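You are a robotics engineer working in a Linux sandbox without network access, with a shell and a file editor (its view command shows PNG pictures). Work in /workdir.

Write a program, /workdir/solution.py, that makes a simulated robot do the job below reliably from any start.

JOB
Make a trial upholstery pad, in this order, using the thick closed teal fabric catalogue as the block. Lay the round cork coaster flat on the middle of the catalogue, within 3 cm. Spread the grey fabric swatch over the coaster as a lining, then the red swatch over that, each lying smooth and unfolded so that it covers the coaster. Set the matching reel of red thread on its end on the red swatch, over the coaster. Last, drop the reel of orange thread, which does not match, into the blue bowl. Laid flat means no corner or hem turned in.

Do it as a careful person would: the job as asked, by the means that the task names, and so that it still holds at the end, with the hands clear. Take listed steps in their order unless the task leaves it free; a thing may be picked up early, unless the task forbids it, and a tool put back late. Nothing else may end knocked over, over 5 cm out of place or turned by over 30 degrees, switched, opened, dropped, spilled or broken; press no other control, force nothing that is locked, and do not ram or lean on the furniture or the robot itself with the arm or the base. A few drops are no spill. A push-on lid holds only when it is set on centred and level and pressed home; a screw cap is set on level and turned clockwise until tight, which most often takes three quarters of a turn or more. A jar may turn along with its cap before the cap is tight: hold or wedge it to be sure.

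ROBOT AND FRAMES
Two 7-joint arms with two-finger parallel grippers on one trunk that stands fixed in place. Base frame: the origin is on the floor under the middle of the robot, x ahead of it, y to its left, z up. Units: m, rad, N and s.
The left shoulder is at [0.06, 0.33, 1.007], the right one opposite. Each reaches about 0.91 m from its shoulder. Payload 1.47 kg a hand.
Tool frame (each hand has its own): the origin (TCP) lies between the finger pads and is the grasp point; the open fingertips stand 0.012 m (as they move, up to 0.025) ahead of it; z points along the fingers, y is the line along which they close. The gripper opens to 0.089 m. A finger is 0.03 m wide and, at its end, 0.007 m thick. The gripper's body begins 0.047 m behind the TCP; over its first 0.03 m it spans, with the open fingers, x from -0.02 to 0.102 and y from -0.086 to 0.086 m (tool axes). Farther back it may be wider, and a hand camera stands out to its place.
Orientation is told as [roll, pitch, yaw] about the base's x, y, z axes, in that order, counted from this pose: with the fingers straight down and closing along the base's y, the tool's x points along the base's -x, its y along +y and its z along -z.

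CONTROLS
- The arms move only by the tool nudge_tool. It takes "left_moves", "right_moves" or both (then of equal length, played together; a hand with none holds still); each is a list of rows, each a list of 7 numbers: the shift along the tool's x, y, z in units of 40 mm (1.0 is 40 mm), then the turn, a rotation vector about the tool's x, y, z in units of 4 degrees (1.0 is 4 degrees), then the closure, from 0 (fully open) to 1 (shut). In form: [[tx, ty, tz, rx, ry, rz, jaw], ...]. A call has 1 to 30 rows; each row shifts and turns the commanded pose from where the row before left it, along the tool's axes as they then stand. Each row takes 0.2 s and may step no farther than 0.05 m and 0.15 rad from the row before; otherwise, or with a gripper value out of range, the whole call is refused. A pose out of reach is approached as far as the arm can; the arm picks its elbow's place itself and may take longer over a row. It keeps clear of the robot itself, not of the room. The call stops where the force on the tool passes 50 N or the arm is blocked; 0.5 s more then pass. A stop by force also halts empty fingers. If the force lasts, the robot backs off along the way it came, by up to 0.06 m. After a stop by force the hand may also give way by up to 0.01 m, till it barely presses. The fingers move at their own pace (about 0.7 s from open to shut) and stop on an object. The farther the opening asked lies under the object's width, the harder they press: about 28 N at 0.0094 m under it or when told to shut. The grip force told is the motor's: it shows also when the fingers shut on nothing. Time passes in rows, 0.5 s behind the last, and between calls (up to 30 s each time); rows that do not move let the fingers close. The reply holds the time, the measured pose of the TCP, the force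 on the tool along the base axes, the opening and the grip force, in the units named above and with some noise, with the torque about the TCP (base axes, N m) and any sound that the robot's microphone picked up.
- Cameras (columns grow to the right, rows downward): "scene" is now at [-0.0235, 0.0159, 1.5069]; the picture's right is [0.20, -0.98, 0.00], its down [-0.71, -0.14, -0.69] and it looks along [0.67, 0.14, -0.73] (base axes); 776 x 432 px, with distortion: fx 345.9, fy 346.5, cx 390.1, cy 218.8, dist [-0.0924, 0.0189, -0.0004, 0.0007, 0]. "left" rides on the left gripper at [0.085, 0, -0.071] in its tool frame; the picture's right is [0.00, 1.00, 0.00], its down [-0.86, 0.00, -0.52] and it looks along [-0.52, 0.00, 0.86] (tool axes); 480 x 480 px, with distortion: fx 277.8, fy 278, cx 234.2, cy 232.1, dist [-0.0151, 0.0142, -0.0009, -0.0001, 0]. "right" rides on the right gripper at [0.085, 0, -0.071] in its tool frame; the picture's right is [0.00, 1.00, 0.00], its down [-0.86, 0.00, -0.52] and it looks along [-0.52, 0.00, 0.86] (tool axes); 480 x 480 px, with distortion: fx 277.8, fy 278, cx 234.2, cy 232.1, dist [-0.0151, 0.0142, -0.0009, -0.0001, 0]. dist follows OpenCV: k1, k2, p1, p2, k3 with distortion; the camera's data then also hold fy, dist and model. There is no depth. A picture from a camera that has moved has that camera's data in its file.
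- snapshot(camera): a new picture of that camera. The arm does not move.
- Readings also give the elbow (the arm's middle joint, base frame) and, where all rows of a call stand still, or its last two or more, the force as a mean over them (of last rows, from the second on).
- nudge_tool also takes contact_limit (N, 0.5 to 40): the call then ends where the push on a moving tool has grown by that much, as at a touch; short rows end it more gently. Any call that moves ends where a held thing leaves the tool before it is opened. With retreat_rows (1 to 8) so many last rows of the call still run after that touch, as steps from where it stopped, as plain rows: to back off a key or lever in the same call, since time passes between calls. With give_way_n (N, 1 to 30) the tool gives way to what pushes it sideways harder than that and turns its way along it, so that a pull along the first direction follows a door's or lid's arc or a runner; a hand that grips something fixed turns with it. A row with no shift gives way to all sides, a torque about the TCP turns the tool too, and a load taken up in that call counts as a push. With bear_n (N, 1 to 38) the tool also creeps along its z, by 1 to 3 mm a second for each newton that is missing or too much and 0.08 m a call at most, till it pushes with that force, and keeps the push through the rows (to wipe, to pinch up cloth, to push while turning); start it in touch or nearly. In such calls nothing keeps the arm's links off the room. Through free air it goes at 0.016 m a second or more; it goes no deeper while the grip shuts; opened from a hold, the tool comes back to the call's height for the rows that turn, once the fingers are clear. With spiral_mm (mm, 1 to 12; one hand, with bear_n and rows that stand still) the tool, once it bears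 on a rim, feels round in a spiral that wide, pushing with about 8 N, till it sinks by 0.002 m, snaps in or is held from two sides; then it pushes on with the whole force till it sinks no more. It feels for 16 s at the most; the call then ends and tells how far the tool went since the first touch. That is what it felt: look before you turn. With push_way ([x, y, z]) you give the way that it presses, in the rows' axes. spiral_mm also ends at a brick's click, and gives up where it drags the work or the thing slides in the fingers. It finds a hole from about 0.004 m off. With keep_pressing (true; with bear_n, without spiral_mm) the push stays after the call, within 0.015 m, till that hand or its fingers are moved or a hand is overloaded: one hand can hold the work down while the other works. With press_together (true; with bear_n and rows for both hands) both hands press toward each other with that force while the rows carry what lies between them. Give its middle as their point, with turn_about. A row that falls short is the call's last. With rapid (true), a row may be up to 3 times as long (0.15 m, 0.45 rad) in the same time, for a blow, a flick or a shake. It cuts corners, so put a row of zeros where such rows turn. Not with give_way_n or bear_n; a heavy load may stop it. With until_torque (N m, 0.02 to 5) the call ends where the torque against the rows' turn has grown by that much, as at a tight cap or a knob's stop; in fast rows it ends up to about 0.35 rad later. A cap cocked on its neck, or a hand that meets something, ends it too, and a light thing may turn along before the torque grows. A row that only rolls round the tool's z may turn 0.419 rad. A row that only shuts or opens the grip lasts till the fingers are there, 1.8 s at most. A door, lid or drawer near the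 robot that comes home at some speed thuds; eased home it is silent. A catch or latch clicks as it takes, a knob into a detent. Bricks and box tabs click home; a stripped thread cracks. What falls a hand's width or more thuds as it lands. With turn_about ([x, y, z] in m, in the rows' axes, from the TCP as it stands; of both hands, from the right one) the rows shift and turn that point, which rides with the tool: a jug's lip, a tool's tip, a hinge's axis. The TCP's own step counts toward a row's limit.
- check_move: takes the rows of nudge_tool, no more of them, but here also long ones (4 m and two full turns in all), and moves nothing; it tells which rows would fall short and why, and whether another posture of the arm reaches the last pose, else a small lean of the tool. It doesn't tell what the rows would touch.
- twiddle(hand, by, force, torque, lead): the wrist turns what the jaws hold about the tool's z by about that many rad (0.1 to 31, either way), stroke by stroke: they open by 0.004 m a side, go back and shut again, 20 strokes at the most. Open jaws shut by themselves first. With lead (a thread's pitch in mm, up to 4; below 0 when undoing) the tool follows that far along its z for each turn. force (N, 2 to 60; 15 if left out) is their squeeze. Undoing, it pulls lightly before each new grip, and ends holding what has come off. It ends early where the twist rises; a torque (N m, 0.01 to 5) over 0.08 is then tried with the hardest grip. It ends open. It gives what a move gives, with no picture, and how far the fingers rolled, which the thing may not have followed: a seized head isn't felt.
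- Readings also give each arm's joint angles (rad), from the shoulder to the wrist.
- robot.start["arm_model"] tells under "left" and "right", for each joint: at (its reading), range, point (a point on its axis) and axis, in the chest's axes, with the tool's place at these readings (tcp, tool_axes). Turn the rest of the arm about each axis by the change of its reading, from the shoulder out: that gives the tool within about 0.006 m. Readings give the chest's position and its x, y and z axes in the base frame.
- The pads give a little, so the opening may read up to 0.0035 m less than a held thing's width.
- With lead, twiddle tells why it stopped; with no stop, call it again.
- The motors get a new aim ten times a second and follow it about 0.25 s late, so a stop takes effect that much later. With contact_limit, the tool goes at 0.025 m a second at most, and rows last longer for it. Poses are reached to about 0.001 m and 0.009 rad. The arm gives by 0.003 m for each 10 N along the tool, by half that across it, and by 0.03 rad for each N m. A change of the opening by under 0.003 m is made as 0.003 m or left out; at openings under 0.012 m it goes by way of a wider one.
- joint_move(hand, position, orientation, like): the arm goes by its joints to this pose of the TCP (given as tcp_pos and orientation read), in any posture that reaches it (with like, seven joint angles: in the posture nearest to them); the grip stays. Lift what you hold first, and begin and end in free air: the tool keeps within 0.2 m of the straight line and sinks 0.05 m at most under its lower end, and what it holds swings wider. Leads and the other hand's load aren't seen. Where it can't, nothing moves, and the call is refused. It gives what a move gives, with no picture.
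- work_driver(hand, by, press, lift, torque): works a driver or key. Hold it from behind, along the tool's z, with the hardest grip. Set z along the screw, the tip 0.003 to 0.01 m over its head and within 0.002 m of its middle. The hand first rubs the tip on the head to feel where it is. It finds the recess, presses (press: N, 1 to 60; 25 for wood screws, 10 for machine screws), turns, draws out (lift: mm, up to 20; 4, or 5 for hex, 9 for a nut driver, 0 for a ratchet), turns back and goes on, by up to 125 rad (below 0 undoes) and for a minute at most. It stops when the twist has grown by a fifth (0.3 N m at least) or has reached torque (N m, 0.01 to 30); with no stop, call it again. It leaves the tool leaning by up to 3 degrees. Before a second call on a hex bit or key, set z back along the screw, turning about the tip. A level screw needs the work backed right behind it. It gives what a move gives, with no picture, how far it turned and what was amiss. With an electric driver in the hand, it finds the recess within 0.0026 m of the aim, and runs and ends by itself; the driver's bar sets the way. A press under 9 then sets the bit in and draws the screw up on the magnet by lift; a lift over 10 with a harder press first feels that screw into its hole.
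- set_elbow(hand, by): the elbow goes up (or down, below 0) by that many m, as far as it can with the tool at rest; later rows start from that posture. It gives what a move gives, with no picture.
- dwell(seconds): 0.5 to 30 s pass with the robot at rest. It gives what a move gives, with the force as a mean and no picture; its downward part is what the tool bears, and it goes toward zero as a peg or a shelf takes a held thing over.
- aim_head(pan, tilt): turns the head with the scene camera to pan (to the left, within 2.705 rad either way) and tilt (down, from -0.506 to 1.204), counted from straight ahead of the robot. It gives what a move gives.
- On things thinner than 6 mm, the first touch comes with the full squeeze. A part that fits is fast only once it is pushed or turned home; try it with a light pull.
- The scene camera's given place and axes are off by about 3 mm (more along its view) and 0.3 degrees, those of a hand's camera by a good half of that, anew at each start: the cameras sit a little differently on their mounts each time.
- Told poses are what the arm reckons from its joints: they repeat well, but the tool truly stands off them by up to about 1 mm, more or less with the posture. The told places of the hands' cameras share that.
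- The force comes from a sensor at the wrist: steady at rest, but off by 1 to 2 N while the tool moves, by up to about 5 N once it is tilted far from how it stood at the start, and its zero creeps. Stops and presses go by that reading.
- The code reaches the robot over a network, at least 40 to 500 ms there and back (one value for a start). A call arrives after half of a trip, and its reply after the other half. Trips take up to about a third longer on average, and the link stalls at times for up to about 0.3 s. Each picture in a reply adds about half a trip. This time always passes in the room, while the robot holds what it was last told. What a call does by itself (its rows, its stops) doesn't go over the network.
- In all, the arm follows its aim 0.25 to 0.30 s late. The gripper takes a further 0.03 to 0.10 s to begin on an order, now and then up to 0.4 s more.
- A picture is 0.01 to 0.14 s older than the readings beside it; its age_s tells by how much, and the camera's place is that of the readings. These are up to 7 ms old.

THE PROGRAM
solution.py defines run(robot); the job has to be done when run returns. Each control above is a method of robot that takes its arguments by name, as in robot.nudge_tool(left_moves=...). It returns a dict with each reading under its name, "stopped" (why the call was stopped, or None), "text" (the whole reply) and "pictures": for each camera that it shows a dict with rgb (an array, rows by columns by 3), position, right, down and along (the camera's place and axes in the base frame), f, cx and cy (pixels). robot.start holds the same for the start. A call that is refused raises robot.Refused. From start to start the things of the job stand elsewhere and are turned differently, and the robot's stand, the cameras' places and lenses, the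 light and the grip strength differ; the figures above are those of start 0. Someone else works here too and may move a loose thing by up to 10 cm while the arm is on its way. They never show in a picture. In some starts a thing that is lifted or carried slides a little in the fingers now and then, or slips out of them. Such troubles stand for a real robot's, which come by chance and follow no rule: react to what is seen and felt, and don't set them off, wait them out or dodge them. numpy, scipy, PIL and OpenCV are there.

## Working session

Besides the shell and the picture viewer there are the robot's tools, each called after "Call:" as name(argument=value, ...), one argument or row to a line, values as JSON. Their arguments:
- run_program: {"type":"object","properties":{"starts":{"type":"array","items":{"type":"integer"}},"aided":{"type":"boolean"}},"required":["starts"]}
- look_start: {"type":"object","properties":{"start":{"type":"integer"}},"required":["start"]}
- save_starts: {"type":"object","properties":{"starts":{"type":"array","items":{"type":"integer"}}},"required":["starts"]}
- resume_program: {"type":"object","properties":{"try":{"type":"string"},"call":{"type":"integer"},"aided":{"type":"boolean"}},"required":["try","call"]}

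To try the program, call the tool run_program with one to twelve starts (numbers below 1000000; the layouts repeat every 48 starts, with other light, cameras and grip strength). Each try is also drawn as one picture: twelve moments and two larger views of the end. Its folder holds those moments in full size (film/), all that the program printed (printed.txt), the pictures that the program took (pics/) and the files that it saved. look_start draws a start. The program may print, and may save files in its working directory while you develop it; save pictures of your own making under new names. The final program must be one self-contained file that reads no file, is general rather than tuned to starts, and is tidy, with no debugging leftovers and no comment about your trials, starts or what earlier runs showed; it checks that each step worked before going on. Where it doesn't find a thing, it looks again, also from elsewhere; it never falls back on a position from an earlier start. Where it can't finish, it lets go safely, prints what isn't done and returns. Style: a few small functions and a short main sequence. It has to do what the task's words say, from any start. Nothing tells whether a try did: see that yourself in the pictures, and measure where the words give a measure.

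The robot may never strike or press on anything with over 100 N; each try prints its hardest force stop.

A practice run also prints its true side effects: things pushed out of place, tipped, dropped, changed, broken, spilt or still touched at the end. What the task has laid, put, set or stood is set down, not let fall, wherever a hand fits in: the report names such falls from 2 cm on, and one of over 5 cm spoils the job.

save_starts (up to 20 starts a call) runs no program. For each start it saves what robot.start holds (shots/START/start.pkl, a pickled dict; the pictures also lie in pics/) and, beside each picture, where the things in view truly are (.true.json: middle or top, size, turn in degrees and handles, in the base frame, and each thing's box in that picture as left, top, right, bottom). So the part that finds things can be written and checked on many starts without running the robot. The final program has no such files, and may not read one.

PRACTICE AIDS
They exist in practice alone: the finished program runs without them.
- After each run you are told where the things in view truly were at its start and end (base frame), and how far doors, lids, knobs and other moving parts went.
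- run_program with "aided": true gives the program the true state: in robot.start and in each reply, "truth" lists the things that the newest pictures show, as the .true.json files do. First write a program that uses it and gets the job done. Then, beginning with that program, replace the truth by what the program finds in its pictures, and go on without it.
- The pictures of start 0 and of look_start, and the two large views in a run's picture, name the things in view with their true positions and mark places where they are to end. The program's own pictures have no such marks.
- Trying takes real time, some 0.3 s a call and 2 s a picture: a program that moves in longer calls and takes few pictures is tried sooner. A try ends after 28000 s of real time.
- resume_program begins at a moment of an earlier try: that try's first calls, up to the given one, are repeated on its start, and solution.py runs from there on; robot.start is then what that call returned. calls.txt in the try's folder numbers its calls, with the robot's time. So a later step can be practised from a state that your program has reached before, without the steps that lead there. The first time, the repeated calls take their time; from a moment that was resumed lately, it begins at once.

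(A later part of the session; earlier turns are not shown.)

```bash
cd /workdir && sed -n 1,420p solution.py
```

```text
"""Make a trial upholstery pad: coaster, grey swatch, red swatch and red reel on the
catalogue, then the orange reel into the bowl."""
from collections import namedtuple
from contextlib import suppress
from itertools import product

import cv2
import numpy as np
from scipy.spatial.transform import Rotation

TABLE = 0.75                        # height of the table top
BOOK_H = 0.028
BOOK = (0.22, 0.173)
COASTER_R, COASTER_H = 0.05, 0.006
SWATCH = 0.13
REEL_R, REEL_H = 0.014, 0.043
BOWL_R, BOWL_H = 0.065, 0.085

OPEN = 0.0888                       # widest opening of the jaws
CAMERA = np.array([0.085, 0.0, -0.071])
UP = np.array([0.0, 0.0, 1.0])
FINGERS_DOWN = np.diag([-1.0, 1.0, -1.0])
rad = np.radians
norm = np.linalg.norm
AZIMUTHS = rad(np.arange(-180, 180, 15))
QUARTERS = rad([0, 90, 180, 270])


class Setback(Exception):
    """A move went wrong; the step can be taken up again."""


class Trouble(Exception):
    """A step cannot be finished."""


# ---------------------------------------------------------------- geometry

def heading(angle):
    return np.array([np.cos(angle), np.sin(angle), 0.0])


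def bearing(vector):
    return np.arctan2(vector[1], vector[0])


def wrap(angle, period=2 * np.pi):
    return (angle + period / 2) % period - period / 2


def at_height(point, z):
    return np.array([point[0], point[1], z])


def gap(a, b):
    """Horizontal distance."""
    return norm(np.subtract(a, b)[..., :2], axis=-1)


def aim(azimuth, lean=0.0, spin=0.0):
    """Tool axes with the fingers leaning towards azimuth; without spin the camera is on that side."""
    return Rotation.from_euler("ZYZ", [azimuth, -lean, np.pi + spin]).as_matrix() @ FINGERS_DOWN


def attitude(axes):
    """The azimuth and the lean of tool axes without spin."""
    return bearing(axes[:, 1]) + np.pi / 2, np.arctan2(axes[2, 0], -axes[2, 2])


def tip_ahead(width):
    """How far the fingertips stand ahead of the TCP at this opening."""
    return np.interp(width, [0, 0.02, 0.04, 0.06, 0.08, OPEN], [0.0244, 0.0254, 0.0243, 0.0214, 0.0158, 0.0124])


def tips_at(point, axes, width):
    """The pose that puts the lowest edge of the fingertips at point."""
    low_side = -0.015 if axes[2, 0] > 0.02 else 0.0
    return point - axes @ [low_side, 0, tip_ahead(width)], axes


# ---------------------------------------------------------------- the arms

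class Arm:
    """One arm, moved by poses (position, axes[, opening]) in the base frame."""

    def __init__(self, robot, side):
        self.robot, self.side = robot, side
        self.sign = 1 if side == "left" else -1
        self.shoulder = np.array([0.06, 0.33 * self.sign, 1.007])
        self.wood = None
        self.read(robot.start)
        self.pos, self.axes, self.opening = self.true_pos, self.true_axes, self.width

    def read(self, reply):
        self.true_pos = np.array(reply[self.side + "_tcp_pos"])
        self.true_axes = Rotation.from_euler("xyz", reply[self.side + "_orientation"]).as_matrix() @ FINGERS_DOWN
        self.width = reply[self.side + "_width"]
        self.torque = np.array(reply[self.side + "_ft_torque"])
        self.elbow_roll = reply[self.side + "_joint angles"][2]

    def outward(self, point):
        return bearing(point - self.shoulder)

    def twist(self, pos, axes):
        """How far the hand is turned away from pointing outward."""
        return wrap(attitude(axes)[0] - self.outward(pos))

    def sweep(self, start, end):
        """Poses from start to end that keep the jaws level and never turn the hand towards the shoulder."""
        first, last = [[*pos, self.twist(pos, axes), attitude(axes)[1]] for pos, axes in (start, end)]
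        return [(row[:3], aim(self.outward(row[:3]) + row[3], row[4])) for row in np.linspace(first, last, 5)]

    def wrist(self, pos, axes):
        """Where the wrist is from the shoulder, and how much farther the arm could stretch."""
        wrist = pos - 0.247 * axes[:, 2] - self.shoulder
        along = wrist @ axes[:, 2]
        return wrist, 0.64 - np.hypot(along, norm(wrist - along * axes[:, 2]) - 0.076)

    def slack(self, pos, axes, *_):
        """How far (m) a pose lies inside the arm's comfortable range."""
        wrist, spare = self.wrist(pos, axes)
        return min(spare, norm(wrist[:2]) - 0.22)

    def within_reach(self, pos, axes):
        """The position, drawn in towards the shoulder if the arm is too short for it."""
        wrist, spare = self.wrist(pos, axes)
        return pos + min(spare + 0.002, 0) * heading(bearing(wrist))

    def rows(self, poses, step):
        """The nudge rows that lead through the poses, each with the pose at its end."""
        pos, axes, opening = self.pos, self.axes, self.opening
        for goal, goal_axes, *rest in poses:
            goal = self.within_reach(goal, goal_axes)
            turn = Rotation.from_matrix(axes.T @ goal_axes).as_rotvec()
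            count = int(max(norm(goal - pos) / step, norm(turn) / min(0.13, 5 * step))) + 1
            shift, widen = (goal - pos) / count, ((rest[0] if rest else opening) - opening) / count
            for _ in range(count):
                opening += widen
                row = [*(axes.T @ shift / 0.04), *np.degrees(turn / count / 4), np.clip(1 - opening / OPEN, 0, 1)]
                pos, axes = pos + shift, axes @ Rotation.from_rotvec(turn / count).as_matrix()
                yield [float(x) for x in row], (pos, axes, opening)

    def move(self, *poses, step=0.04, **options):
        """Go straight through the poses, at step metres a row. Returns whether a contact_limit ended it."""
        plan = list(self.rows(poses, step))
        for first in range(0, len(plan), 30):
            rows, ends = zip(*plan[first:first + 30])
            reply = self.robot.nudge_tool(**{self.side + "_moves": list(rows)}, **options)
            self.read(reply)
            self.pos, self.axes, self.opening = ends[-1]
            if reply["stopped"] or norm(self.pos - self.true_pos) > 0.003:
                self.pos = self.true_pos
            if Rotation.from_matrix(self.axes.T @ self.true_axes).magnitude() > 0.02:
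                self.axes = self.true_axes
            if reply["stopped"] and "contact_limit" in options and "left the tool" not in reply["text"]:
                return True
            if reply["stopped"]:
                raise Setback(reply["stopped"])
        return False

    def shift(self, vector, **options):
        return self.move((self.pos + vector, self.axes), **options)

    def grip(self, opening):
        return self.move((self.pos, self.axes, opening))

    def bear_down(self, force, *poses):
        """Build up a downward push, then keep it while going through the poses."""
        self.move(*[(self.pos, self.axes)] * 6, *poses, step=0.008, bear_n=force, push_way=(-self.axes[2]).tolist())
        self.pos = self.true_pos

    def holds(self, thickness):
        """Whether the shut fingers have something of about this thickness between them."""
        return self.opening < thickness and 0.4 * thickness < self.width < 1.3 * thickness + 0.006

    def touch_down(self, depth, force=2.0):
        """Sink gently by depth at most. Returns whether something was touched."""
        return self.shift(-depth * UP, step=0.003, contact_limit=force)

    def press_evenly(self, depth, force):
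        """Touch down and push, rolling the hand until both fingertips bear alike."""
        idle, way = self.torque, heading(attitude(self.axes)[0])
        if not self.touch_down(depth):
            raise Setback("the fingers found nothing to press on")
        for _ in range(5):
            self.bear_down(force)
            tipping = (self.torque - idle) @ way
            if abs(tipping) < 0.006 * force:
                break
            self.move((self.pos, Rotation.from_rotvec(0.1 * tipping * way).as_matrix() @ self.axes))

    def let_go(self):
        """Open a little, rise clear and open wide."""
        self.move((self.pos, self.axes, self.width + 0.009), (self.pos, self.axes, self.width + 0.023))
        self.move((self.pos + 0.05 * UP, self.axes), (self.pos + 0.12 * UP, self.axes, OPEN), step=0.02)

    def swing(self, pos, axes):
        """Go by the joints, through free air, into the natural posture for a pose."""
        camera_side = wrap(bearing(axes[:, 0]) - self.outward(pos))
        like = [-self.sign * self.outward(pos), 0.2, 0.0, 2.0, 0.0, 1.0, self.sign * camera_side]
        angles = Rotation.from_matrix(axes @ FINGERS_DOWN).as_euler("xyz")
        self.read(self.robot.joint_move(hand=self.side, position=pos.tolist(), orientation=angles.tolist(),
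                                        like=[float(x) for x in like]))
        arrived = norm(pos - self.true_pos) < 0.005
        self.pos, self.axes = (pos, axes) if arrived else (self.true_pos, self.true_axes)

    def view_pose(self, target, height):
        """A pose whose camera has the target in the part of its picture above the fingers."""
        azimuth = self.outward(target)
        lean = np.interp(gap(target, self.shoulder), [0.4, 0.85], rad([12, 40]))
        axes = aim(azimuth, lean)
        eye = target + height * (UP - heading(azimuth) * np.tan(lean - rad(14)))
        return eye - axes @ CAMERA, axes

    def raised(self, azimuth):
        """A pose high above the table and near the shoulder."""
        return at_height(self.shoulder + 0.38 * heading(azimuth), 1.08), aim(azimuth, rad(10))

    def swing_round(self, azimuth):
        """Go to a raised pose, in arcs that are short enough for the joints to find a way."""
        start = self.outward(self.pos)
        for way in np.linspace(start, azimuth, int(abs(azimuth - start) / rad(100)) + 2)[1:]:
            self.swing(*self.raised(way))

    def rise(self):
        """Get up into free air, from where the arm can be swung."""
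        if abs(self.axes[2, 1]) > 0.5:
            self.move((at_height(self.pos, max(self.pos[2], 0.98)), self.axes))
        elif self.pos[2] < 1.05 or gap(self.pos, self.shoulder) > 0.55:
            self.move(self.raised(self.outward(self.pos)))

    def picture(self):
        return self.robot.snapshot(camera=self.side)["pictures"][self.side]

    def view(self, unseen=0.0):
        return View(self.picture(), self.wood, self.width, unseen)



# ---------------------------------------------------------------- seeing

# Log colour ratios (red/green, blue/green) relative to the table's wood, and their tolerances.
TINTS = {
    "wood": [(0.01, -0.03), (0.14, 0.09)],
    "cork": [(0.08, -0.10), (0.14, 0.13)],
    "teal": [(-0.50, 0.29), (0.19, 0.14)],
    "grey": [(-0.16, 0.29), (0.11, 0.10)],
    "white": [(-0.14, 0.23), (0.12, 0.11)],
    "red": [(0.64, -0.04), (0.24, 0.20)],
    "crimson": [(0.95, 0.07), (0.30, 0.25)],
    "thread": [(1.10, 0.10), (0.26, 0.25)],
    "orange": [(0.50, -0.58), (0.22, 0.25)],
    "warm": [(0.25, -0.30), (0.40, 0.35)],
    "blue": [(-0.40, 0.50), (0.20, 0.10)],
}

# A patch of one colour at some height; outline gives the signed distance from its border.
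Patch = namedtuple("Patch", "colour height outline band")
Thing = namedtuple("Thing", "name size height patches turns least_score toppled", defaults=[None])
Sighting = namedtuple("Sighting", "at turn score")


def disc(radius):
    return lambda x, y: np.hypot(x, y) - radius


def rectangle(length, width):
    return lambda x, y: np.maximum(abs(x) - length / 2, abs(y) - width / 2)


def corner(x, y):
    """The near left corner of the table, whose left edge runs along x."""
    return np.where(np.hypot(x, y) < 0.2, np.maximum(-x, y), np.inf)


SQUARE = rectangle(SWATCH, SWATCH)
WHITE_END = Patch("white", REEL_H, disc(REEL_R), 0.01)
HOLE = Patch("spot", REEL_H, disc(0.003), 0.008)
THREAD = rectangle(0.033, 0.025)
TABLE_CORNER = Thing("table corner", 0.4, 0, [Patch("wood", 0, corner, 0.02)], 80, 0.5)
CATALOGUE = Thing("catalogue", 0.22, BOOK_H, [Patch("teal", BOOK_H - 0.004, rectangle(*BOOK), 0.02)], 180, 0.45)
COASTER = Thing("coaster", 0.1, COASTER_H, [Patch("cork", COASTER_H, disc(COASTER_R), 0.025)], 0, 0.6)
GREY = Thing("grey swatch", SWATCH, 0.002, [Patch("grey", 0.002, SQUARE, 0.02)], 90, 0.7)
RED = Thing("red swatch", SWATCH, 0.002, [Patch("red", 0.002, SQUARE, 0.02)], 90, 0.45)
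BOWL = Thing("bowl", 0.13, BOWL_H, [Patch("blue", BOWL_H, disc(BOWL_R), 0.03)], 0, 0.45)
RED_REEL = Thing("red reel", 0.03, REEL_H, [WHITE_END, Patch("crimson", 0.01, disc(REEL_R), 0.012)], 0, 0.2,
                 Thing("red reel", 0.05, 2 * REEL_R, [Patch("thread", REEL_R, THREAD, 0.012)], 180, 0.42))
ORANGE_REEL = Thing("orange reel", 0.03, REEL_H, [Patch("orange", 0.01, disc(REEL_R), 0.012)], 0, 0.35,
                    Thing("orange reel", 0.05, 2 * REEL_R, [Patch("orange", REEL_R, THREAD, 0.012)], 180, 0.6))
RED_END = Thing("red reel", 0.03, REEL_H, [WHITE_END, HOLE], 0, 0.5)
ORANGE_END = Thing("orange reel", 0.01, REEL_H, [HOLE], 0, 0.65)


def blur(image, sigma):
    return cv2.GaussianBlur(image, (0, 0), sigma)


class View:
    """A picture in which things are found by laying their outlines over its colours.

    usual_wood is the table's colour as this camera renders it. What the picture does not show counts
    as fitting by the share unseen."""

    def __init__(self, picture, usual_wood, opening=None, unseen=0.0):
        self.camera, self.unseen = picture, unseen
        level = np.log(picture["rgb"].astype(np.float32) + 8)
        smooth = blur(level, 0.7)
        self.colour = np.dstack([smooth[..., ::2] - smooth[..., 1:2], smooth[..., 1]])
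        relative = self.colour - self.wood_here(usual_wood)
        self.tint, self.light = relative[..., :2], relative[..., 2]
        self.tint[(np.sort(picture["rgb"])[..., :2] > (110, 248)).all(axis=2)] = TINTS["white"][0]
        self.grain = (level[..., 1] - blur(level[..., 1], 2)) * np.exp(np.minimum(self.light + 0.3, 0))
        self.clear = np.ones_like(self.light) if opening is None else self.past_fingers(opening)

    def past_fingers(self, opening):
        """The pixels of a hand's camera that the hand itself does not hide."""
        row, column = np.indices(self.light.shape)
        aside = abs(column - self.camera["cx"])
        outer = 1300 * opening + np.interp(row, [250, 330, 380, 410], [28, 60, 125, 210])
        hidden = (row > 250) & (aside > 1080 * opening - 2) & (aside < outer) | (row > 420)
        return np.float32(~hidden)

    def commonest_colour(self, middle):
        """The table's colour around a place, whatever the camera's cast: the commonest of the yellower ones."""
        x, y = grid(0.25, 0.015)
        pixels = self.pixels(middle + np.dstack([x, y, 0 * x]))
        colour, clear = [cv2.remap(image, pixels, None, cv2.INTER_NEAREST) for image in (self.colour, self.clear)]
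        samples = colour[clear > 0]
        samples = samples[samples[:, 1] <= np.percentile(samples[:, 1], 35)]
        alike = norm(samples[:, None, :2] - samples[:, :2], axis=2) < 0.06
        return np.median(samples[alike[alike.sum(axis=1).argmax()]], axis=0)

    def wood_here(self, usual):
        """The colour of the table in this light: that of the yellower pixels among those that are like it."""
        samples = self.colour.reshape(-1, 3)[::7]
        warm = samples[(abs(samples - usual) < [0.16, 0.18, 0.8]).all(axis=1)]
        if len(warm) < 500:
            return usual
        return np.median(warm[abs(warm[:, 1] - np.percentile(warm[:, 1], 20)) < 0.08], axis=0)

    def layer(self, colour):
        """How well each pixel fits a colour, from 0 to 1."""
        if colour == "spot":
            return np.clip((cv2.morphologyEx(self.light, cv2.MORPH_BLACKHAT, np.ones((15, 15))) - 0.15) / 0.4, 0, 1)
        tint = blur(self.tint, 1.2) if colour == "cork" else self.tint
        middle, tolerance = TINTS[colour]
        fit = np.clip(2.5 - 1.5 * norm((tint - middle) / tolerance, axis=2), 0, 1)
        if colour == "cork":
            speckle = np.sqrt(abs(cv2.cornerMinEigenVal(self.grain, 5, ksize=1)))
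            fit *= np.clip((speckle - 1.3 * np.percentile(speckle, 25) - 0.006) / 0.01, 0, 1)
        darkest = {"grey": -0.8, "white": -0.5}.get(colour, -2.5)
        return (fit * np.clip((self.light - darkest) / 0.2, 0, 1)).astype(np.float32)

    def pixels(self, points):
        cam = self.camera
        rays = (points - cam["position"]) @ np.array([cam["right"], cam["down"], cam["along"]]).T
        x, y = np.moveaxis(rays[..., :2] / np.maximum(rays[..., 2:], 1e-3), -1, 0)
        k1, k2, p1, p2, k3 = cam["dist"]
        r2 = np.minimum(x * x + y * y, 3.0)
        k = 1 + r2 * (k1 + r2 * (k2 + r2 * k3))
        u = cam["f"] * (x * k + 2 * p1 * x * y + p2 * (r2 + 2 * x * x)) + cam["cx"]
        v = cam["fy"] * (y * k + p1 * (r2 + 2 * y * y) + 2 * p2 * x * y) + cam["cy"]
        return np.dstack([u, v]).clip(-9, 9999).astype(np.float32)

    def plan(self, layer, middle, reach, cell):
        """Seen from above, on the level through middle: where a colour is, and where it is not."""
        both = (np.dstack([layer, 1 - layer]) - self.unseen) * self.clear[..., None]
        x, y = grid(reach, cell)
        pixels = self.pixels(middle + np.dstack([x, y, 0 * x]))
        return cv2.split(cv2.remap(both, pixels, None, cv2.INTER_LINEAR) + self.unseen)

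    def share(self, colour, middle, radius):
        """How much of a level disc shows a colour."""
        plan, _ = self.plan(self.layer(colour), middle, radius, 0.001)
        return plan[np.hypot(*grid(radius, 0.001)) < radius].mean()

    def match(self, thing, near, reach, turns, cell):
        """The best fit of a thing that stands on the level of near, within reach of it."""
        x, y = grid(reach, cell)
        scores = np.ones((len(turns), *x.shape)) * (np.hypot(x, y) <= reach)
        for patch in thing.patches:
            size = 0.65 * thing.size + patch.band
            u, v = grid(size, cell)
            plans = self.plan(self.layer(patch.colour), near + patch.height * UP, x.max() + u.max(), cell)
            for score, turn in zip(scores, turns):
                distance = patch.outline(u * np.cos(turn) + v * np.sin(turn), v * np.cos(turn) - u * np.sin(turn))
                for plan, side in zip(plans, (-1, 1)):
                    band = np.clip(side * distance / cell + 0.5, 0, 1) * (abs(distance) < patch.band)
                    cover = cv2.matchTemplate(plan, (band / band.sum()).astype(np.float32), cv2.TM_CCORR)
                    score *= cover
        k, i, j = np.unravel_index(scores.argmax(), scores.shape)
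        return Sighting(near + [x[i, j], y[i, j], 0], turns[k], scores[k, i, j])

    def find(self, thing, near, reach, facing=0.0):
        """A sighting of the thing within reach of near, or None."""
        turns = facing + rad(np.arange(-thing.turns / 2, thing.turns / 2 + 1, 5))
        rough = self.match(thing, near, reach, turns, 0.005 if thing.size > 0.1 else 0.002)
        turns = rough.turn + rad(np.arange(-4, 5) if thing.turns else [0])
        fine = self.match(thing, rough.at, 0.01, turns, 0.00125)
        return fine if fine.score >= thing.least_score else None


def grid(reach, cell):
    steps = np.arange(-round(reach / cell), round(reach / cell) + 1) * cell
    return np.meshgrid(steps, steps, indexing="ij")


# ---------------------------------------------------------------- keeping track of the table

def outline_of_hand(opening):
    """Points on the fingers, their linkage, the camera and the wrist, in the tool's frame."""
    half = opening / 2
    parts = [((-0.015, 0.015), half + 0.007, tip_ahead(opening)), ((-0.015, 0.015), half + 0.015, -0.01),
             ((-0.02, 0.02), half + 0.05, -0.045), ((-0.02, 0.102), 0.03, -0.047),
             ((-0.06, -0.04), 0.04, -0.075), ((-0.06, 0.05), 0.04, -0.125), ((-0.13, 0.05), 0.05, -0.25)]
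    return np.array([[x, y * k, z] for xs, y, z in parts for x in np.linspace(*xs, 5) for k in (-1, -0.5, 0.5, 1)])


class Bench:
    """The two arms at the table, and where each thing was last seen."""
```

View /workdir/runs/094_start288/film.png

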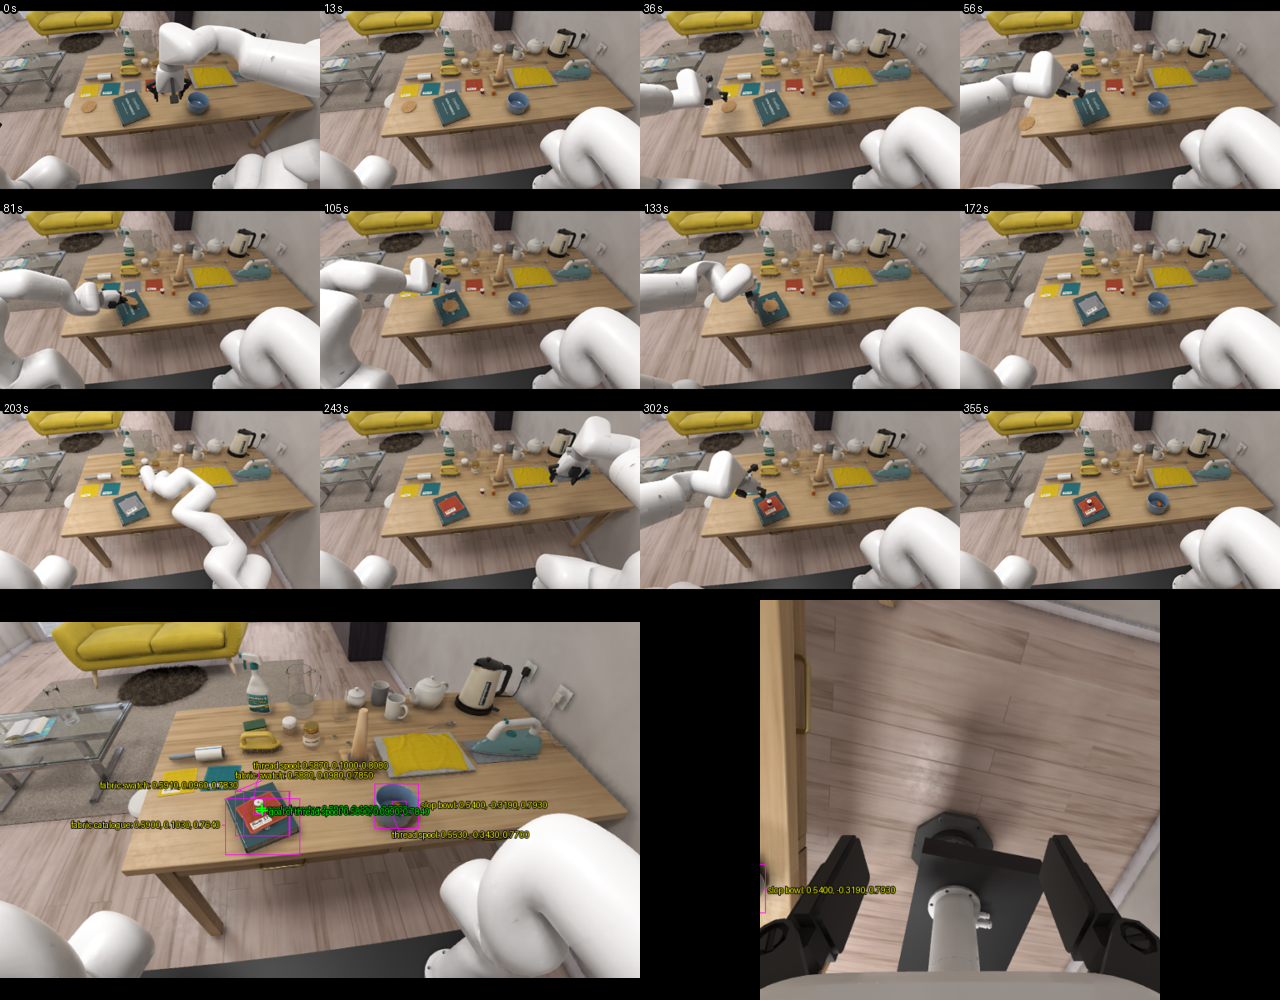

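```bash
cd /workdir && sed -n 420,800p solution.py
```

```text
    """The two arms at the table, and where each thing was last seen."""

    def __init__(self, robot):
        self.robot = robot
        self.arms = self.left, self.right = Arm(robot, "left"), Arm(robot, "right")
        self.ahead = robot.start["head pan, tilt"][0]
        self.middle = at_height(0.7 * heading(self.ahead), TABLE)
        self.seen, self.first_seen = {}, {}
        self.latest_view = None
        self.parked = set()
        self.misses, self.snags, self.creases = [], [], []
        self.by_tip = False
        self.coaster_offset = np.zeros(3)

    def park(self, arm):
        if arm not in self.parked:
            arm.rise()
            arm.swing_round(self.ahead + arm.sign * rad(70))
            self.parked.add(arm)

    def bring(self, arm, target):
        """Have this arm alone over the table."""
        self.park(self.right if arm is self.left else self.left)
        if arm in self.parked or abs(arm.elbow_roll) > 0.6 or abs(arm.axes[2, 1]) > 0.5:
            if arm not in self.parked:
                arm.rise()
            arm.swing_round(arm.outward(target))
            self.parked.discard(arm)

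    def nearest_arm(self, point):
        return min(self.arms, key=lambda arm: gap(point, arm.shoulder))

    def outside(self, thing, points):
        """How far points lie outside a thing's outline, seen from above."""
        at, turn, _ = self.seen[thing.name]
        along, across = (points - at) @ heading(turn), (points - at) @ heading(turn + np.pi / 2)
        return thing.patches[0].outline(along, across)

    def over(self, thing, point, margin=0.0):
        return thing.name in self.seen and self.outside(thing, point) < margin

    def ground(self, point):
        """The place on the table or the catalogue that lies under a point."""
        return at_height(point, TABLE + BOOK_H * self.over(CATALOGUE, point))

    def footing(self, point):
        """The same, but on top of the finished pad where that is in the way."""
        return self.ground(point) + (COASTER_H + 0.002) * UP * self.over(COASTER, point, 0.012)

    def clearance(self, points, ignore=()):
        """The least distance of the points from the things that stand on the table."""
        things = [t for t in (CATALOGUE, BOWL, RED_REEL, ORANGE_REEL) if t.name in self.seen and t not in ignore]
        return min((np.maximum(self.outside(t, points), points[:, 2] - self.seen[t.name].at[2] - t.height).min()
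                    for t in things), default=1.0)

    def merit(self, arm, poses, opening, ignore=()):
        """Zero for poses that are well in range, natural and clear of everything; less otherwise."""
        points = np.vstack([pos + outline_of_hand(opening) @ axes.T for pos, axes in poses])
        twist = max(abs(arm.twist(*pose)) for pose in poses)
        slack = min(arm.slack(*pose) for pose in poses)
        return (min(slack - 0.03, 0) + 4 * min(slack, 0) + 3 * min(self.clearance(points, ignore) - 0.015, 0)
                - 0.005 * twist - 0.1 * max(twist - rad(100), 0))

    def note(self, view, thing, near, reach):
        """Find a thing in a view, on whatever it rests, and remember it."""
        reel = thing.name.endswith("reel")
        found = view.find(thing._replace(least_score=thing.least_score / 2), near, reach, self.ahead)
        if found:
            rest = self.footing(found.at) if reel else self.ground(found.at)
            found = view.find(thing, found.at if thing in (CATALOGUE, BOWL) else rest, 0.04, self.ahead)
        if found and 0.2 < gap(found.at, self.nearest_arm(found.at).shoulder) < (0.86 if reel else 0.95):
            self.seen[thing.name] = found
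            return found
        return thing.toppled and self.note(view, thing.toppled, near, reach)

    def expect(self, thing, place):
        """Remember where to look for a thing that has been handled."""
        self.seen[thing.name] = Sighting(self.ground(place), self.ahead, 0.0)

    def wood(self, picture, opening=None):
        """The table's colour in a wide picture of it."""
        return View(picture, np.zeros(3), opening).commonest_colour(self.middle)

    def view(self, arm, target, height):
        self.bring(arm, target)
        if arm.wood is None:
            arm.move(arm.view_pose(self.middle, 0.42))
            arm.wood = self.wood(arm.picture(), arm.width)
        arm.move(arm.view_pose(target, height))
        self.latest_view = arm.view()
        return self.latest_view

    def survey(self, things):
        """Look over the whole table with the head. Returns the things that were not found."""
        for arm in self.arms:
            self.park(arm)
        self.robot.aim_head(pan=self.ahead, tilt=0.85)
        picture = self.robot.snapshot(camera="scene")["pictures"]["scene"]
        view = View(picture, self.wood(picture))
        return [thing for thing in things if not self.note(view, thing, self.middle - 0.1 * heading(self.ahead), 0.7)]

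    def scan(self, things):
        """Look for things with the hands' cameras, place by place. Returns those still missing."""
        for across, along in (0.3, 0.55), (0.2, 0.75), (0.0, 0.5), (-0.1, 0.75), (-0.3, 0.5), (-0.5, 0.6):
            if things:
                spot = at_height(along * heading(self.ahead) + across * heading(self.ahead + np.pi / 2), TABLE)
                view = self.view(self.nearest_arm(spot), spot, 0.42)
                things = [thing for thing in things if not self.note(view, thing, spot, 0.4)]
        return things

    def search(self, thing):
        if self.survey([thing]) and self.scan([thing]):
            raise Trouble(f"the {thing.name} is not to be found within reach")

    def where(self, thing):
        if thing.name not in self.seen:
            self.search(thing)
        return self.seen[thing.name].at

    def locate(self, thing, arm, least_score=None):
        """A fresh sighting from right above the thing. If the head is misled twice, the hands' cameras search.

        With least_score a poorer match will do, but only near where the thing is expected."""
        expected = thing._replace(least_score=least_score or thing.least_score)
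        for attempt in range(6):
            last = self.where(thing)
            found = self.note(self.view(arm, last, 0.21 + thing.height + thing.size / 2), expected, last, 0.2)
            if found and gap(found.at, last) < 0.04:
                self.first_seen.setdefault(thing.name, found)
                return found
            if not found:
                del self.seen[thing.name]
                if attempt % 2:
                    self.scan([thing])
        raise Trouble(f"the {thing.name} cannot be made out")

    def glance(self, thing, arm):
        """Look past the fingers from close by. Returns how far the thing has been moved since it was last seen."""
        last = self.seen[thing.name]
        half_hidden = thing._replace(turns=min(thing.turns, 60), least_score=min(thing.least_score, 0.5))
        found = arm.view(unseen=0.5).find(half_hidden, last.at, 0.13, last.turn)
        if not found or gap(found.at, last.at) < 0.015:
            return np.zeros(3)
        self.seen[thing.name] = found
        return found.at - last.at

    def pad(self, arm):
        """The middle of the coaster's top, once it lies on the catalogue."""
        self.expect(COASTER, self.locate(CATALOGUE, arm).at + self.coaster_offset)
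        return self.where(COASTER) + COASTER_H * UP

    def free_hands(self, thing):
        """After a setback: set down whatever is still held, rise clear and note where the thing was left."""
        for arm in set(self.arms) - self.parked:
            self.expect(thing, arm.pos)
            with suppress(Setback):
                if arm.opening < 0.001 < arm.width:
                    arm.touch_down(arm.pos[2] - TABLE)
            with suppress(Setback):
                arm.let_go()


# ---------------------------------------------------------------- the coaster

PUSH_OPENING = 0.06
SCOOP_SLOPE = rad(38)


def find_table_corner(bench, arm):
    """The table's near left corner, from a wide look that a closer one bears out."""
    ahead, left = heading(bench.ahead), heading(bench.ahead + np.pi / 2)
    on_table = np.array([at_height(bench.locate(COASTER, arm).at, TABLE), bench.where(CATALOGUE)])
    for aside in (0.12, 0.25, 0.0, 0.4):
        spot = on_table[0] - 0.1 * ahead + aside * left
        wide = bench.view(arm, spot, 0.42).find(TABLE_CORNER, spot, 0.3, bench.ahead)
        if wide and ((on_table - wide.at) @ heading(wide.turn + np.pi / 2) < 0).all():
            inside = wide.at + 0.1 * heading(wide.turn) - 0.05 * heading(wide.turn + np.pi / 2)
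            close = bench.view(arm, inside, 0.3).find(TABLE_CORNER, wide.at, 0.1, bench.ahead)
            if close and close.score > 0.65 and gap(close.at, wide.at) < 0.03:
                return close
    raise Trouble("the table's edge cannot be made out")


def push_poses(arm, start, end):
    """Where the hand begins and ends to slide the coaster, cradled between the open fingertips."""
    way = heading(bearing(end - start))
    axes = aim(arm.outward(start) + wrap(bearing(way) - arm.outward(start), np.pi))
    behind = np.sqrt(COASTER_R ** 2 - PUSH_OPENING ** 2 / 4) + 0.015
    return [tips_at(place - behind * way, axes, PUSH_OPENING) for place in (start - 0.01 * way, end)]


def push_coaster(arm, start, end):
    """Feel for the surface behind the coaster, see that it still lies there, and slide it along by its rim."""
    (first, axes), (last, _) = push_poses(arm, start, end)
    way = heading(bearing(end - start))
    arm.move((first + 0.07 * UP, axes, PUSH_OPENING), (first + 0.04 * UP, axes))
    touched = arm.touch_down(0.044, force=3.0)
    level = arm.pos[2] + 0.001 if touched else first[2] + 0.0025
    if level > first[2] + 0.005:
        raise Setback("the fingers came down on something")
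    arm.move(*[(at_height(first + ahead * way, level), axes) for ahead in (0.0, 0.01)], step=0.008)
    view = arm.view()
    by_fingertips = [start + COASTER_H * UP - 0.028 * way + aside * axes[:, 1] for aside in (-0.02, 0.02)]
    if min(view.share("cork", spot, 0.008) for spot in by_fingertips) < 0.5:
        raise Setback("the coaster has been moved")
    arm.move((at_height(last, level), axes), step=0.008)
    arm.shift(-0.005 * way)
    arm.shift(0.1 * UP)


def drag_coaster(arm, start, way):
    """Draw the coaster some way along by fingertips on its top, where there is no room behind it."""
    pos, axes = tips_at(at_height(start - 0.01 * way, TABLE + BOOK_H + 0.015), aim(arm.outward(start)), 0.02)
    arm.move((pos + 0.04 * UP, axes, 0.02), (pos, axes))
    if arm.touch_down(BOOK_H + 0.012):
        arm.bear_down(7.0, (arm.pos + 0.075 * way, axes))
    arm.shift(0.1 * UP)


def slide_towards_edge(bench, arm, start, edge):
    """Push the coaster out over the left edge, or else get it clear of what is in the way. Returns its new place."""
    ahead, left = heading(edge.turn), heading(edge.turn + np.pi / 2)
    spots = [edge.at + along * ahead - 0.02 * left for along in np.arange(0.06, 0.2, 0.01)]

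    def merit(end):
        squeeze = min(bench.clearance(np.linspace(start, end, 12)) - COASTER_R - 0.003, 0)
        return 10 * squeeze + bench.merit(arm, push_poses(arm, start, end), PUSH_OPENING) - 0.1 * gap(end, spots[2])

    end = max(spots, key=merit)
    if merit(end) > -0.04:
        push_coaster(arm, start, end)
    else:
        end = max((start + 0.03 * heading(angle) for angle in AZIMUTHS),
                  key=lambda place: bench.clearance(place[None]) - 0.7 * gap(place, spots[2]))
        drag_coaster(arm, start, heading(bearing(end - start)))
    return end


def scoop_pose(centre, azimuth, tilt, opening, drop=0.0):
    """The pose in which the lower finger bears the rim of a coaster that is tilted about its far edge."""
    way = heading(azimuth)
    rim = centre + COASTER_R * way + 2 * COASTER_R * (np.sin(tilt) * UP - np.cos(tilt) * way) - drop * UP
    axes = aim(azimuth, np.pi / 2 - SCOOP_SLOPE, np.pi / 2)
    upper_side = axes[:, 1] * np.sign(axes[2, 1])
    return rim + upper_side * opening / 2 - axes[:, 2] * (tip_ahead(opening) - 0.02), axes, opening


def scoop_coaster(arm, centre, azimuth):
    """Get a finger under the overhanging rim, tilt the coaster up and shut on it."""
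    under, axes, opening = scoop_pose(centre, azimuth, 0, 0.05, drop=0.006)
    outside = under - 0.045 * heading(azimuth)
    arm.swing(outside + 0.12 * UP, axes)
    arm.move((outside, axes, opening), step=0.02)
    arm.move((under, axes), step=0.005, contact_limit=4)
    arm.move(*[scoop_pose(centre, azimuth, tilt, opening) for tilt in np.linspace(0, SCOOP_SLOPE, 5)], step=0.006)
    arm.move(*[scoop_pose(centre, azimuth, SCOOP_SLOPE, width) for width in np.linspace(opening, COASTER_H, 9)[1:]])
    arm.grip(0)
    return arm.holds(COASTER_H)


def set_coaster_down(arm, centre, azimuth):
    """Rest the far edge, open, lower the near rim on the lower finger and draw it out."""
    arm.move(scoop_pose(centre, azimuth, SCOOP_SLOPE, COASTER_H, drop=-0.001)[:2], step=0.004, contact_limit=2)
    arm.move(*[scoop_pose(centre, azimuth, SCOOP_SLOPE, width) for width in np.linspace(0.015, 0.055, 5)],
             *[scoop_pose(centre, azimuth, tilt, 0.055) for tilt in rad([30, 24, 18, 13])], step=0.006)
    arm.shift(-0.03 * heading(azimuth), step=0.004)


def carry_coaster(bench, arm, centre, edge):
    inward = edge.turn - np.pi / 2
    if scoop_coaster(arm, centre, inward + rad(10)):
        azimuth = inward + rad(35)
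        goal = bench.ground(bench.where(CATALOGUE)) - 0.006 * heading(azimuth)
        lifted = arm.pos + (BOOK_H + 0.015) * UP + 0.04 * heading(inward)
        arm.move((lifted, arm.axes), scoop_pose(goal, azimuth, SCOOP_SLOPE, COASTER_H, drop=-0.015)[:2], step=0.015)
        moved = bench.glance(CATALOGUE, arm)
        arm.shift(moved, step=0.015)
        set_coaster_down(arm, goal + moved, azimuth)
        bench.expect(COASTER, goal + moved)
    else:
        arm.move((arm.pos - 0.04 * heading(inward), arm.axes, 0.05), step=0.01)
    arm.shift(0.14 * UP)
    arm.grip(OPEN)


def lay_coaster(bench, coaster):
    """Slide the coaster out over the table's edge, where it can be gripped, and lay it on the catalogue."""
    arm = bench.left
    book = bench.locate(CATALOGUE, arm).at
    if TABLE_CORNER.name not in bench.seen:
        bench.seen[TABLE_CORNER.name] = find_table_corner(bench, arm)
    edge = bench.seen[TABLE_CORNER.name]
    place = bench.locate(coaster, arm).at
    if gap(place, book) < 0.015:
        bench.coaster_offset = at_height(place - book, 0)
        return True
    if (edge.at - place) @ heading(edge.turn + np.pi / 2) < 0.026:
        carry_coaster(bench, arm, place, edge)
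    elif place[2] > TABLE:
        push_coaster(arm, place, bench.ground(book))
        bench.expect(coaster, book)
    else:
        bench.expect(coaster, slide_towards_edge(bench, arm, place, edge))
    return False


# ---------------------------------------------------------------- the swatches

PINCH_OPENING = 0.027
PINCH_OFFSET = 0.04                 # from the swatch's middle towards one hem
PINCH_LEAN = rad(35)
PINCH_FORCE = 8.0
SPRING_BACK = 0.006                 # the opening pleat pushes the swatch back by this much
# The fingertips' way when draping: along the pull from the goal's middle, and above it.
DRAPE = [(-0.1, 0.15), (-0.1, 0.115), (-0.08, 0.09), (-0.04, 0.075), (-0.0125, 0.065),
         (0.014, 0.047), (0.03, 0.023), (0.037, 0.006)]
CELL = 0.002                        # of the grid on which a swatch's cloth is mapped

# A hand at the hem that lies along way from the middle, leaning by side quarter turns from that way.
# Towards a corner it holds farther out by extra, and the swatch hangs lower.
Pinch = namedtuple("Pinch", "arm side middle way extra", defaults=[0.0])


def pinch_spot(pinch, along=PINCH_OFFSET):
    return pinch.middle + (along + pinch.extra) * heading(pinch.way)


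def pinch_pose(pinch, along=PINCH_OFFSET, above=0.0):
    axes = aim(pinch.way - pinch.side * np.pi / 2, PINCH_LEAN)
    return tips_at(pinch_spot(pinch, along) + above * (1 + 10 * max(pinch.extra, 0)) * UP, axes, 0.0)


def find_hem(view, thing, near, way):
    """Where a swatch's middle would be, told only by the hem that lies along way from it."""
    half = thing.patches[0]._replace(outline=lambda x, y: np.where(x > 0.015, SQUARE(x, y), np.inf))
    return view.find(thing._replace(patches=[half], least_score=0.5), near, 0.05, way)


def lies_open(view, thing, swatch):
    """Whether a swatch has its full width and reaches into all four corners of its square."""
    x, y = grid(0.1, 0.001)
    colour, _ = view.plan(view.layer(thing.patches[0].colour), swatch.at + 0.002 * UP, 0.1, 0.001)
    along = np.array([x * np.cos(way) + y * np.sin(way) for way in swatch.turn + QUARTERS])
    cloth = along[:, blur(colour * (along.max(axis=0) < SWATCH / 2), 2) > 0.45]
    return all((cloth[k] + cloth[k - 1] > SWATCH - 0.02).any() and np.ptp(cloth[k]) > SWATCH - 0.009 for k in range(4))


def ease_of_taking(bench, pinch):
    on_book = [CATALOGUE] if pinch.middle[2] > TABLE else []
    creased = sum(gap(pinch_spot(pinch), crease) < 0.03 for crease in bench.creases)
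    poses = [pinch_pose(pinch), pinch_pose(pinch, 0.0, 0.15)]
    return bench.merit(pinch.arm, poses, PINCH_OPENING, on_book) - 0.12 * creased


def choose_pinches(bench, arms, thing, hems, goal):
    """How to take a swatch by one of its hems, and how to lay it square with the catalogue."""
    def taking(pinch):
        on_an_edge = abs(bench.outside(CATALOGUE, pinch_spot(pinch))) < 0.025
        on_both = thing is GREY and bench.over(RED, pinch_spot(pinch), 0.02)
        return ease_of_taking(bench, pinch) - on_an_edge - on_both

    def laying(pinch):
        poses = [pinch_pose(pinch, *DRAPE[i]) for i in (1, -1)]
        free_hem = pinch.middle + np.array([0.12 * heading(pinch.way + rad(k)) for k in (150, 165, 180, 195, 210)])
        brushing = max(0.02 - bench.clearance(free_hem, [CATALOGUE]), 0)
        return bench.merit(pinch.arm, poses, PINCH_OPENING, [CATALOGUE]) - brushing

    plans = []
    for arm, side, hem in product(arms, (1, -1), hems):
        take = Pinch(arm, side, hem.at, hem.turn)
        lay = max((Pinch(arm, side, goal, way) for way in bench.seen[CATALOGUE.name].turn + QUARTERS), key=laying)
        plans.append((taking(take) + laying(lay) + 0.3 * hem.score, take, lay))
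    return max(plans, key=lambda plan: plan[0])[1:]


def reach_for_hem(pinch):
    arm, clear = pinch.arm, TABLE + BOOK_H + 0.018 - pinch.middle[2]
    arm.move((*pinch_pose(pinch, above=clear + 0.05), PINCH_OPENING), pinch_pose(pinch, above=clear))
    arm.press_evenly(arm.pos[2] - pinch_pose(pinch)[0][2] + 0.012, PINCH_FORCE)
```

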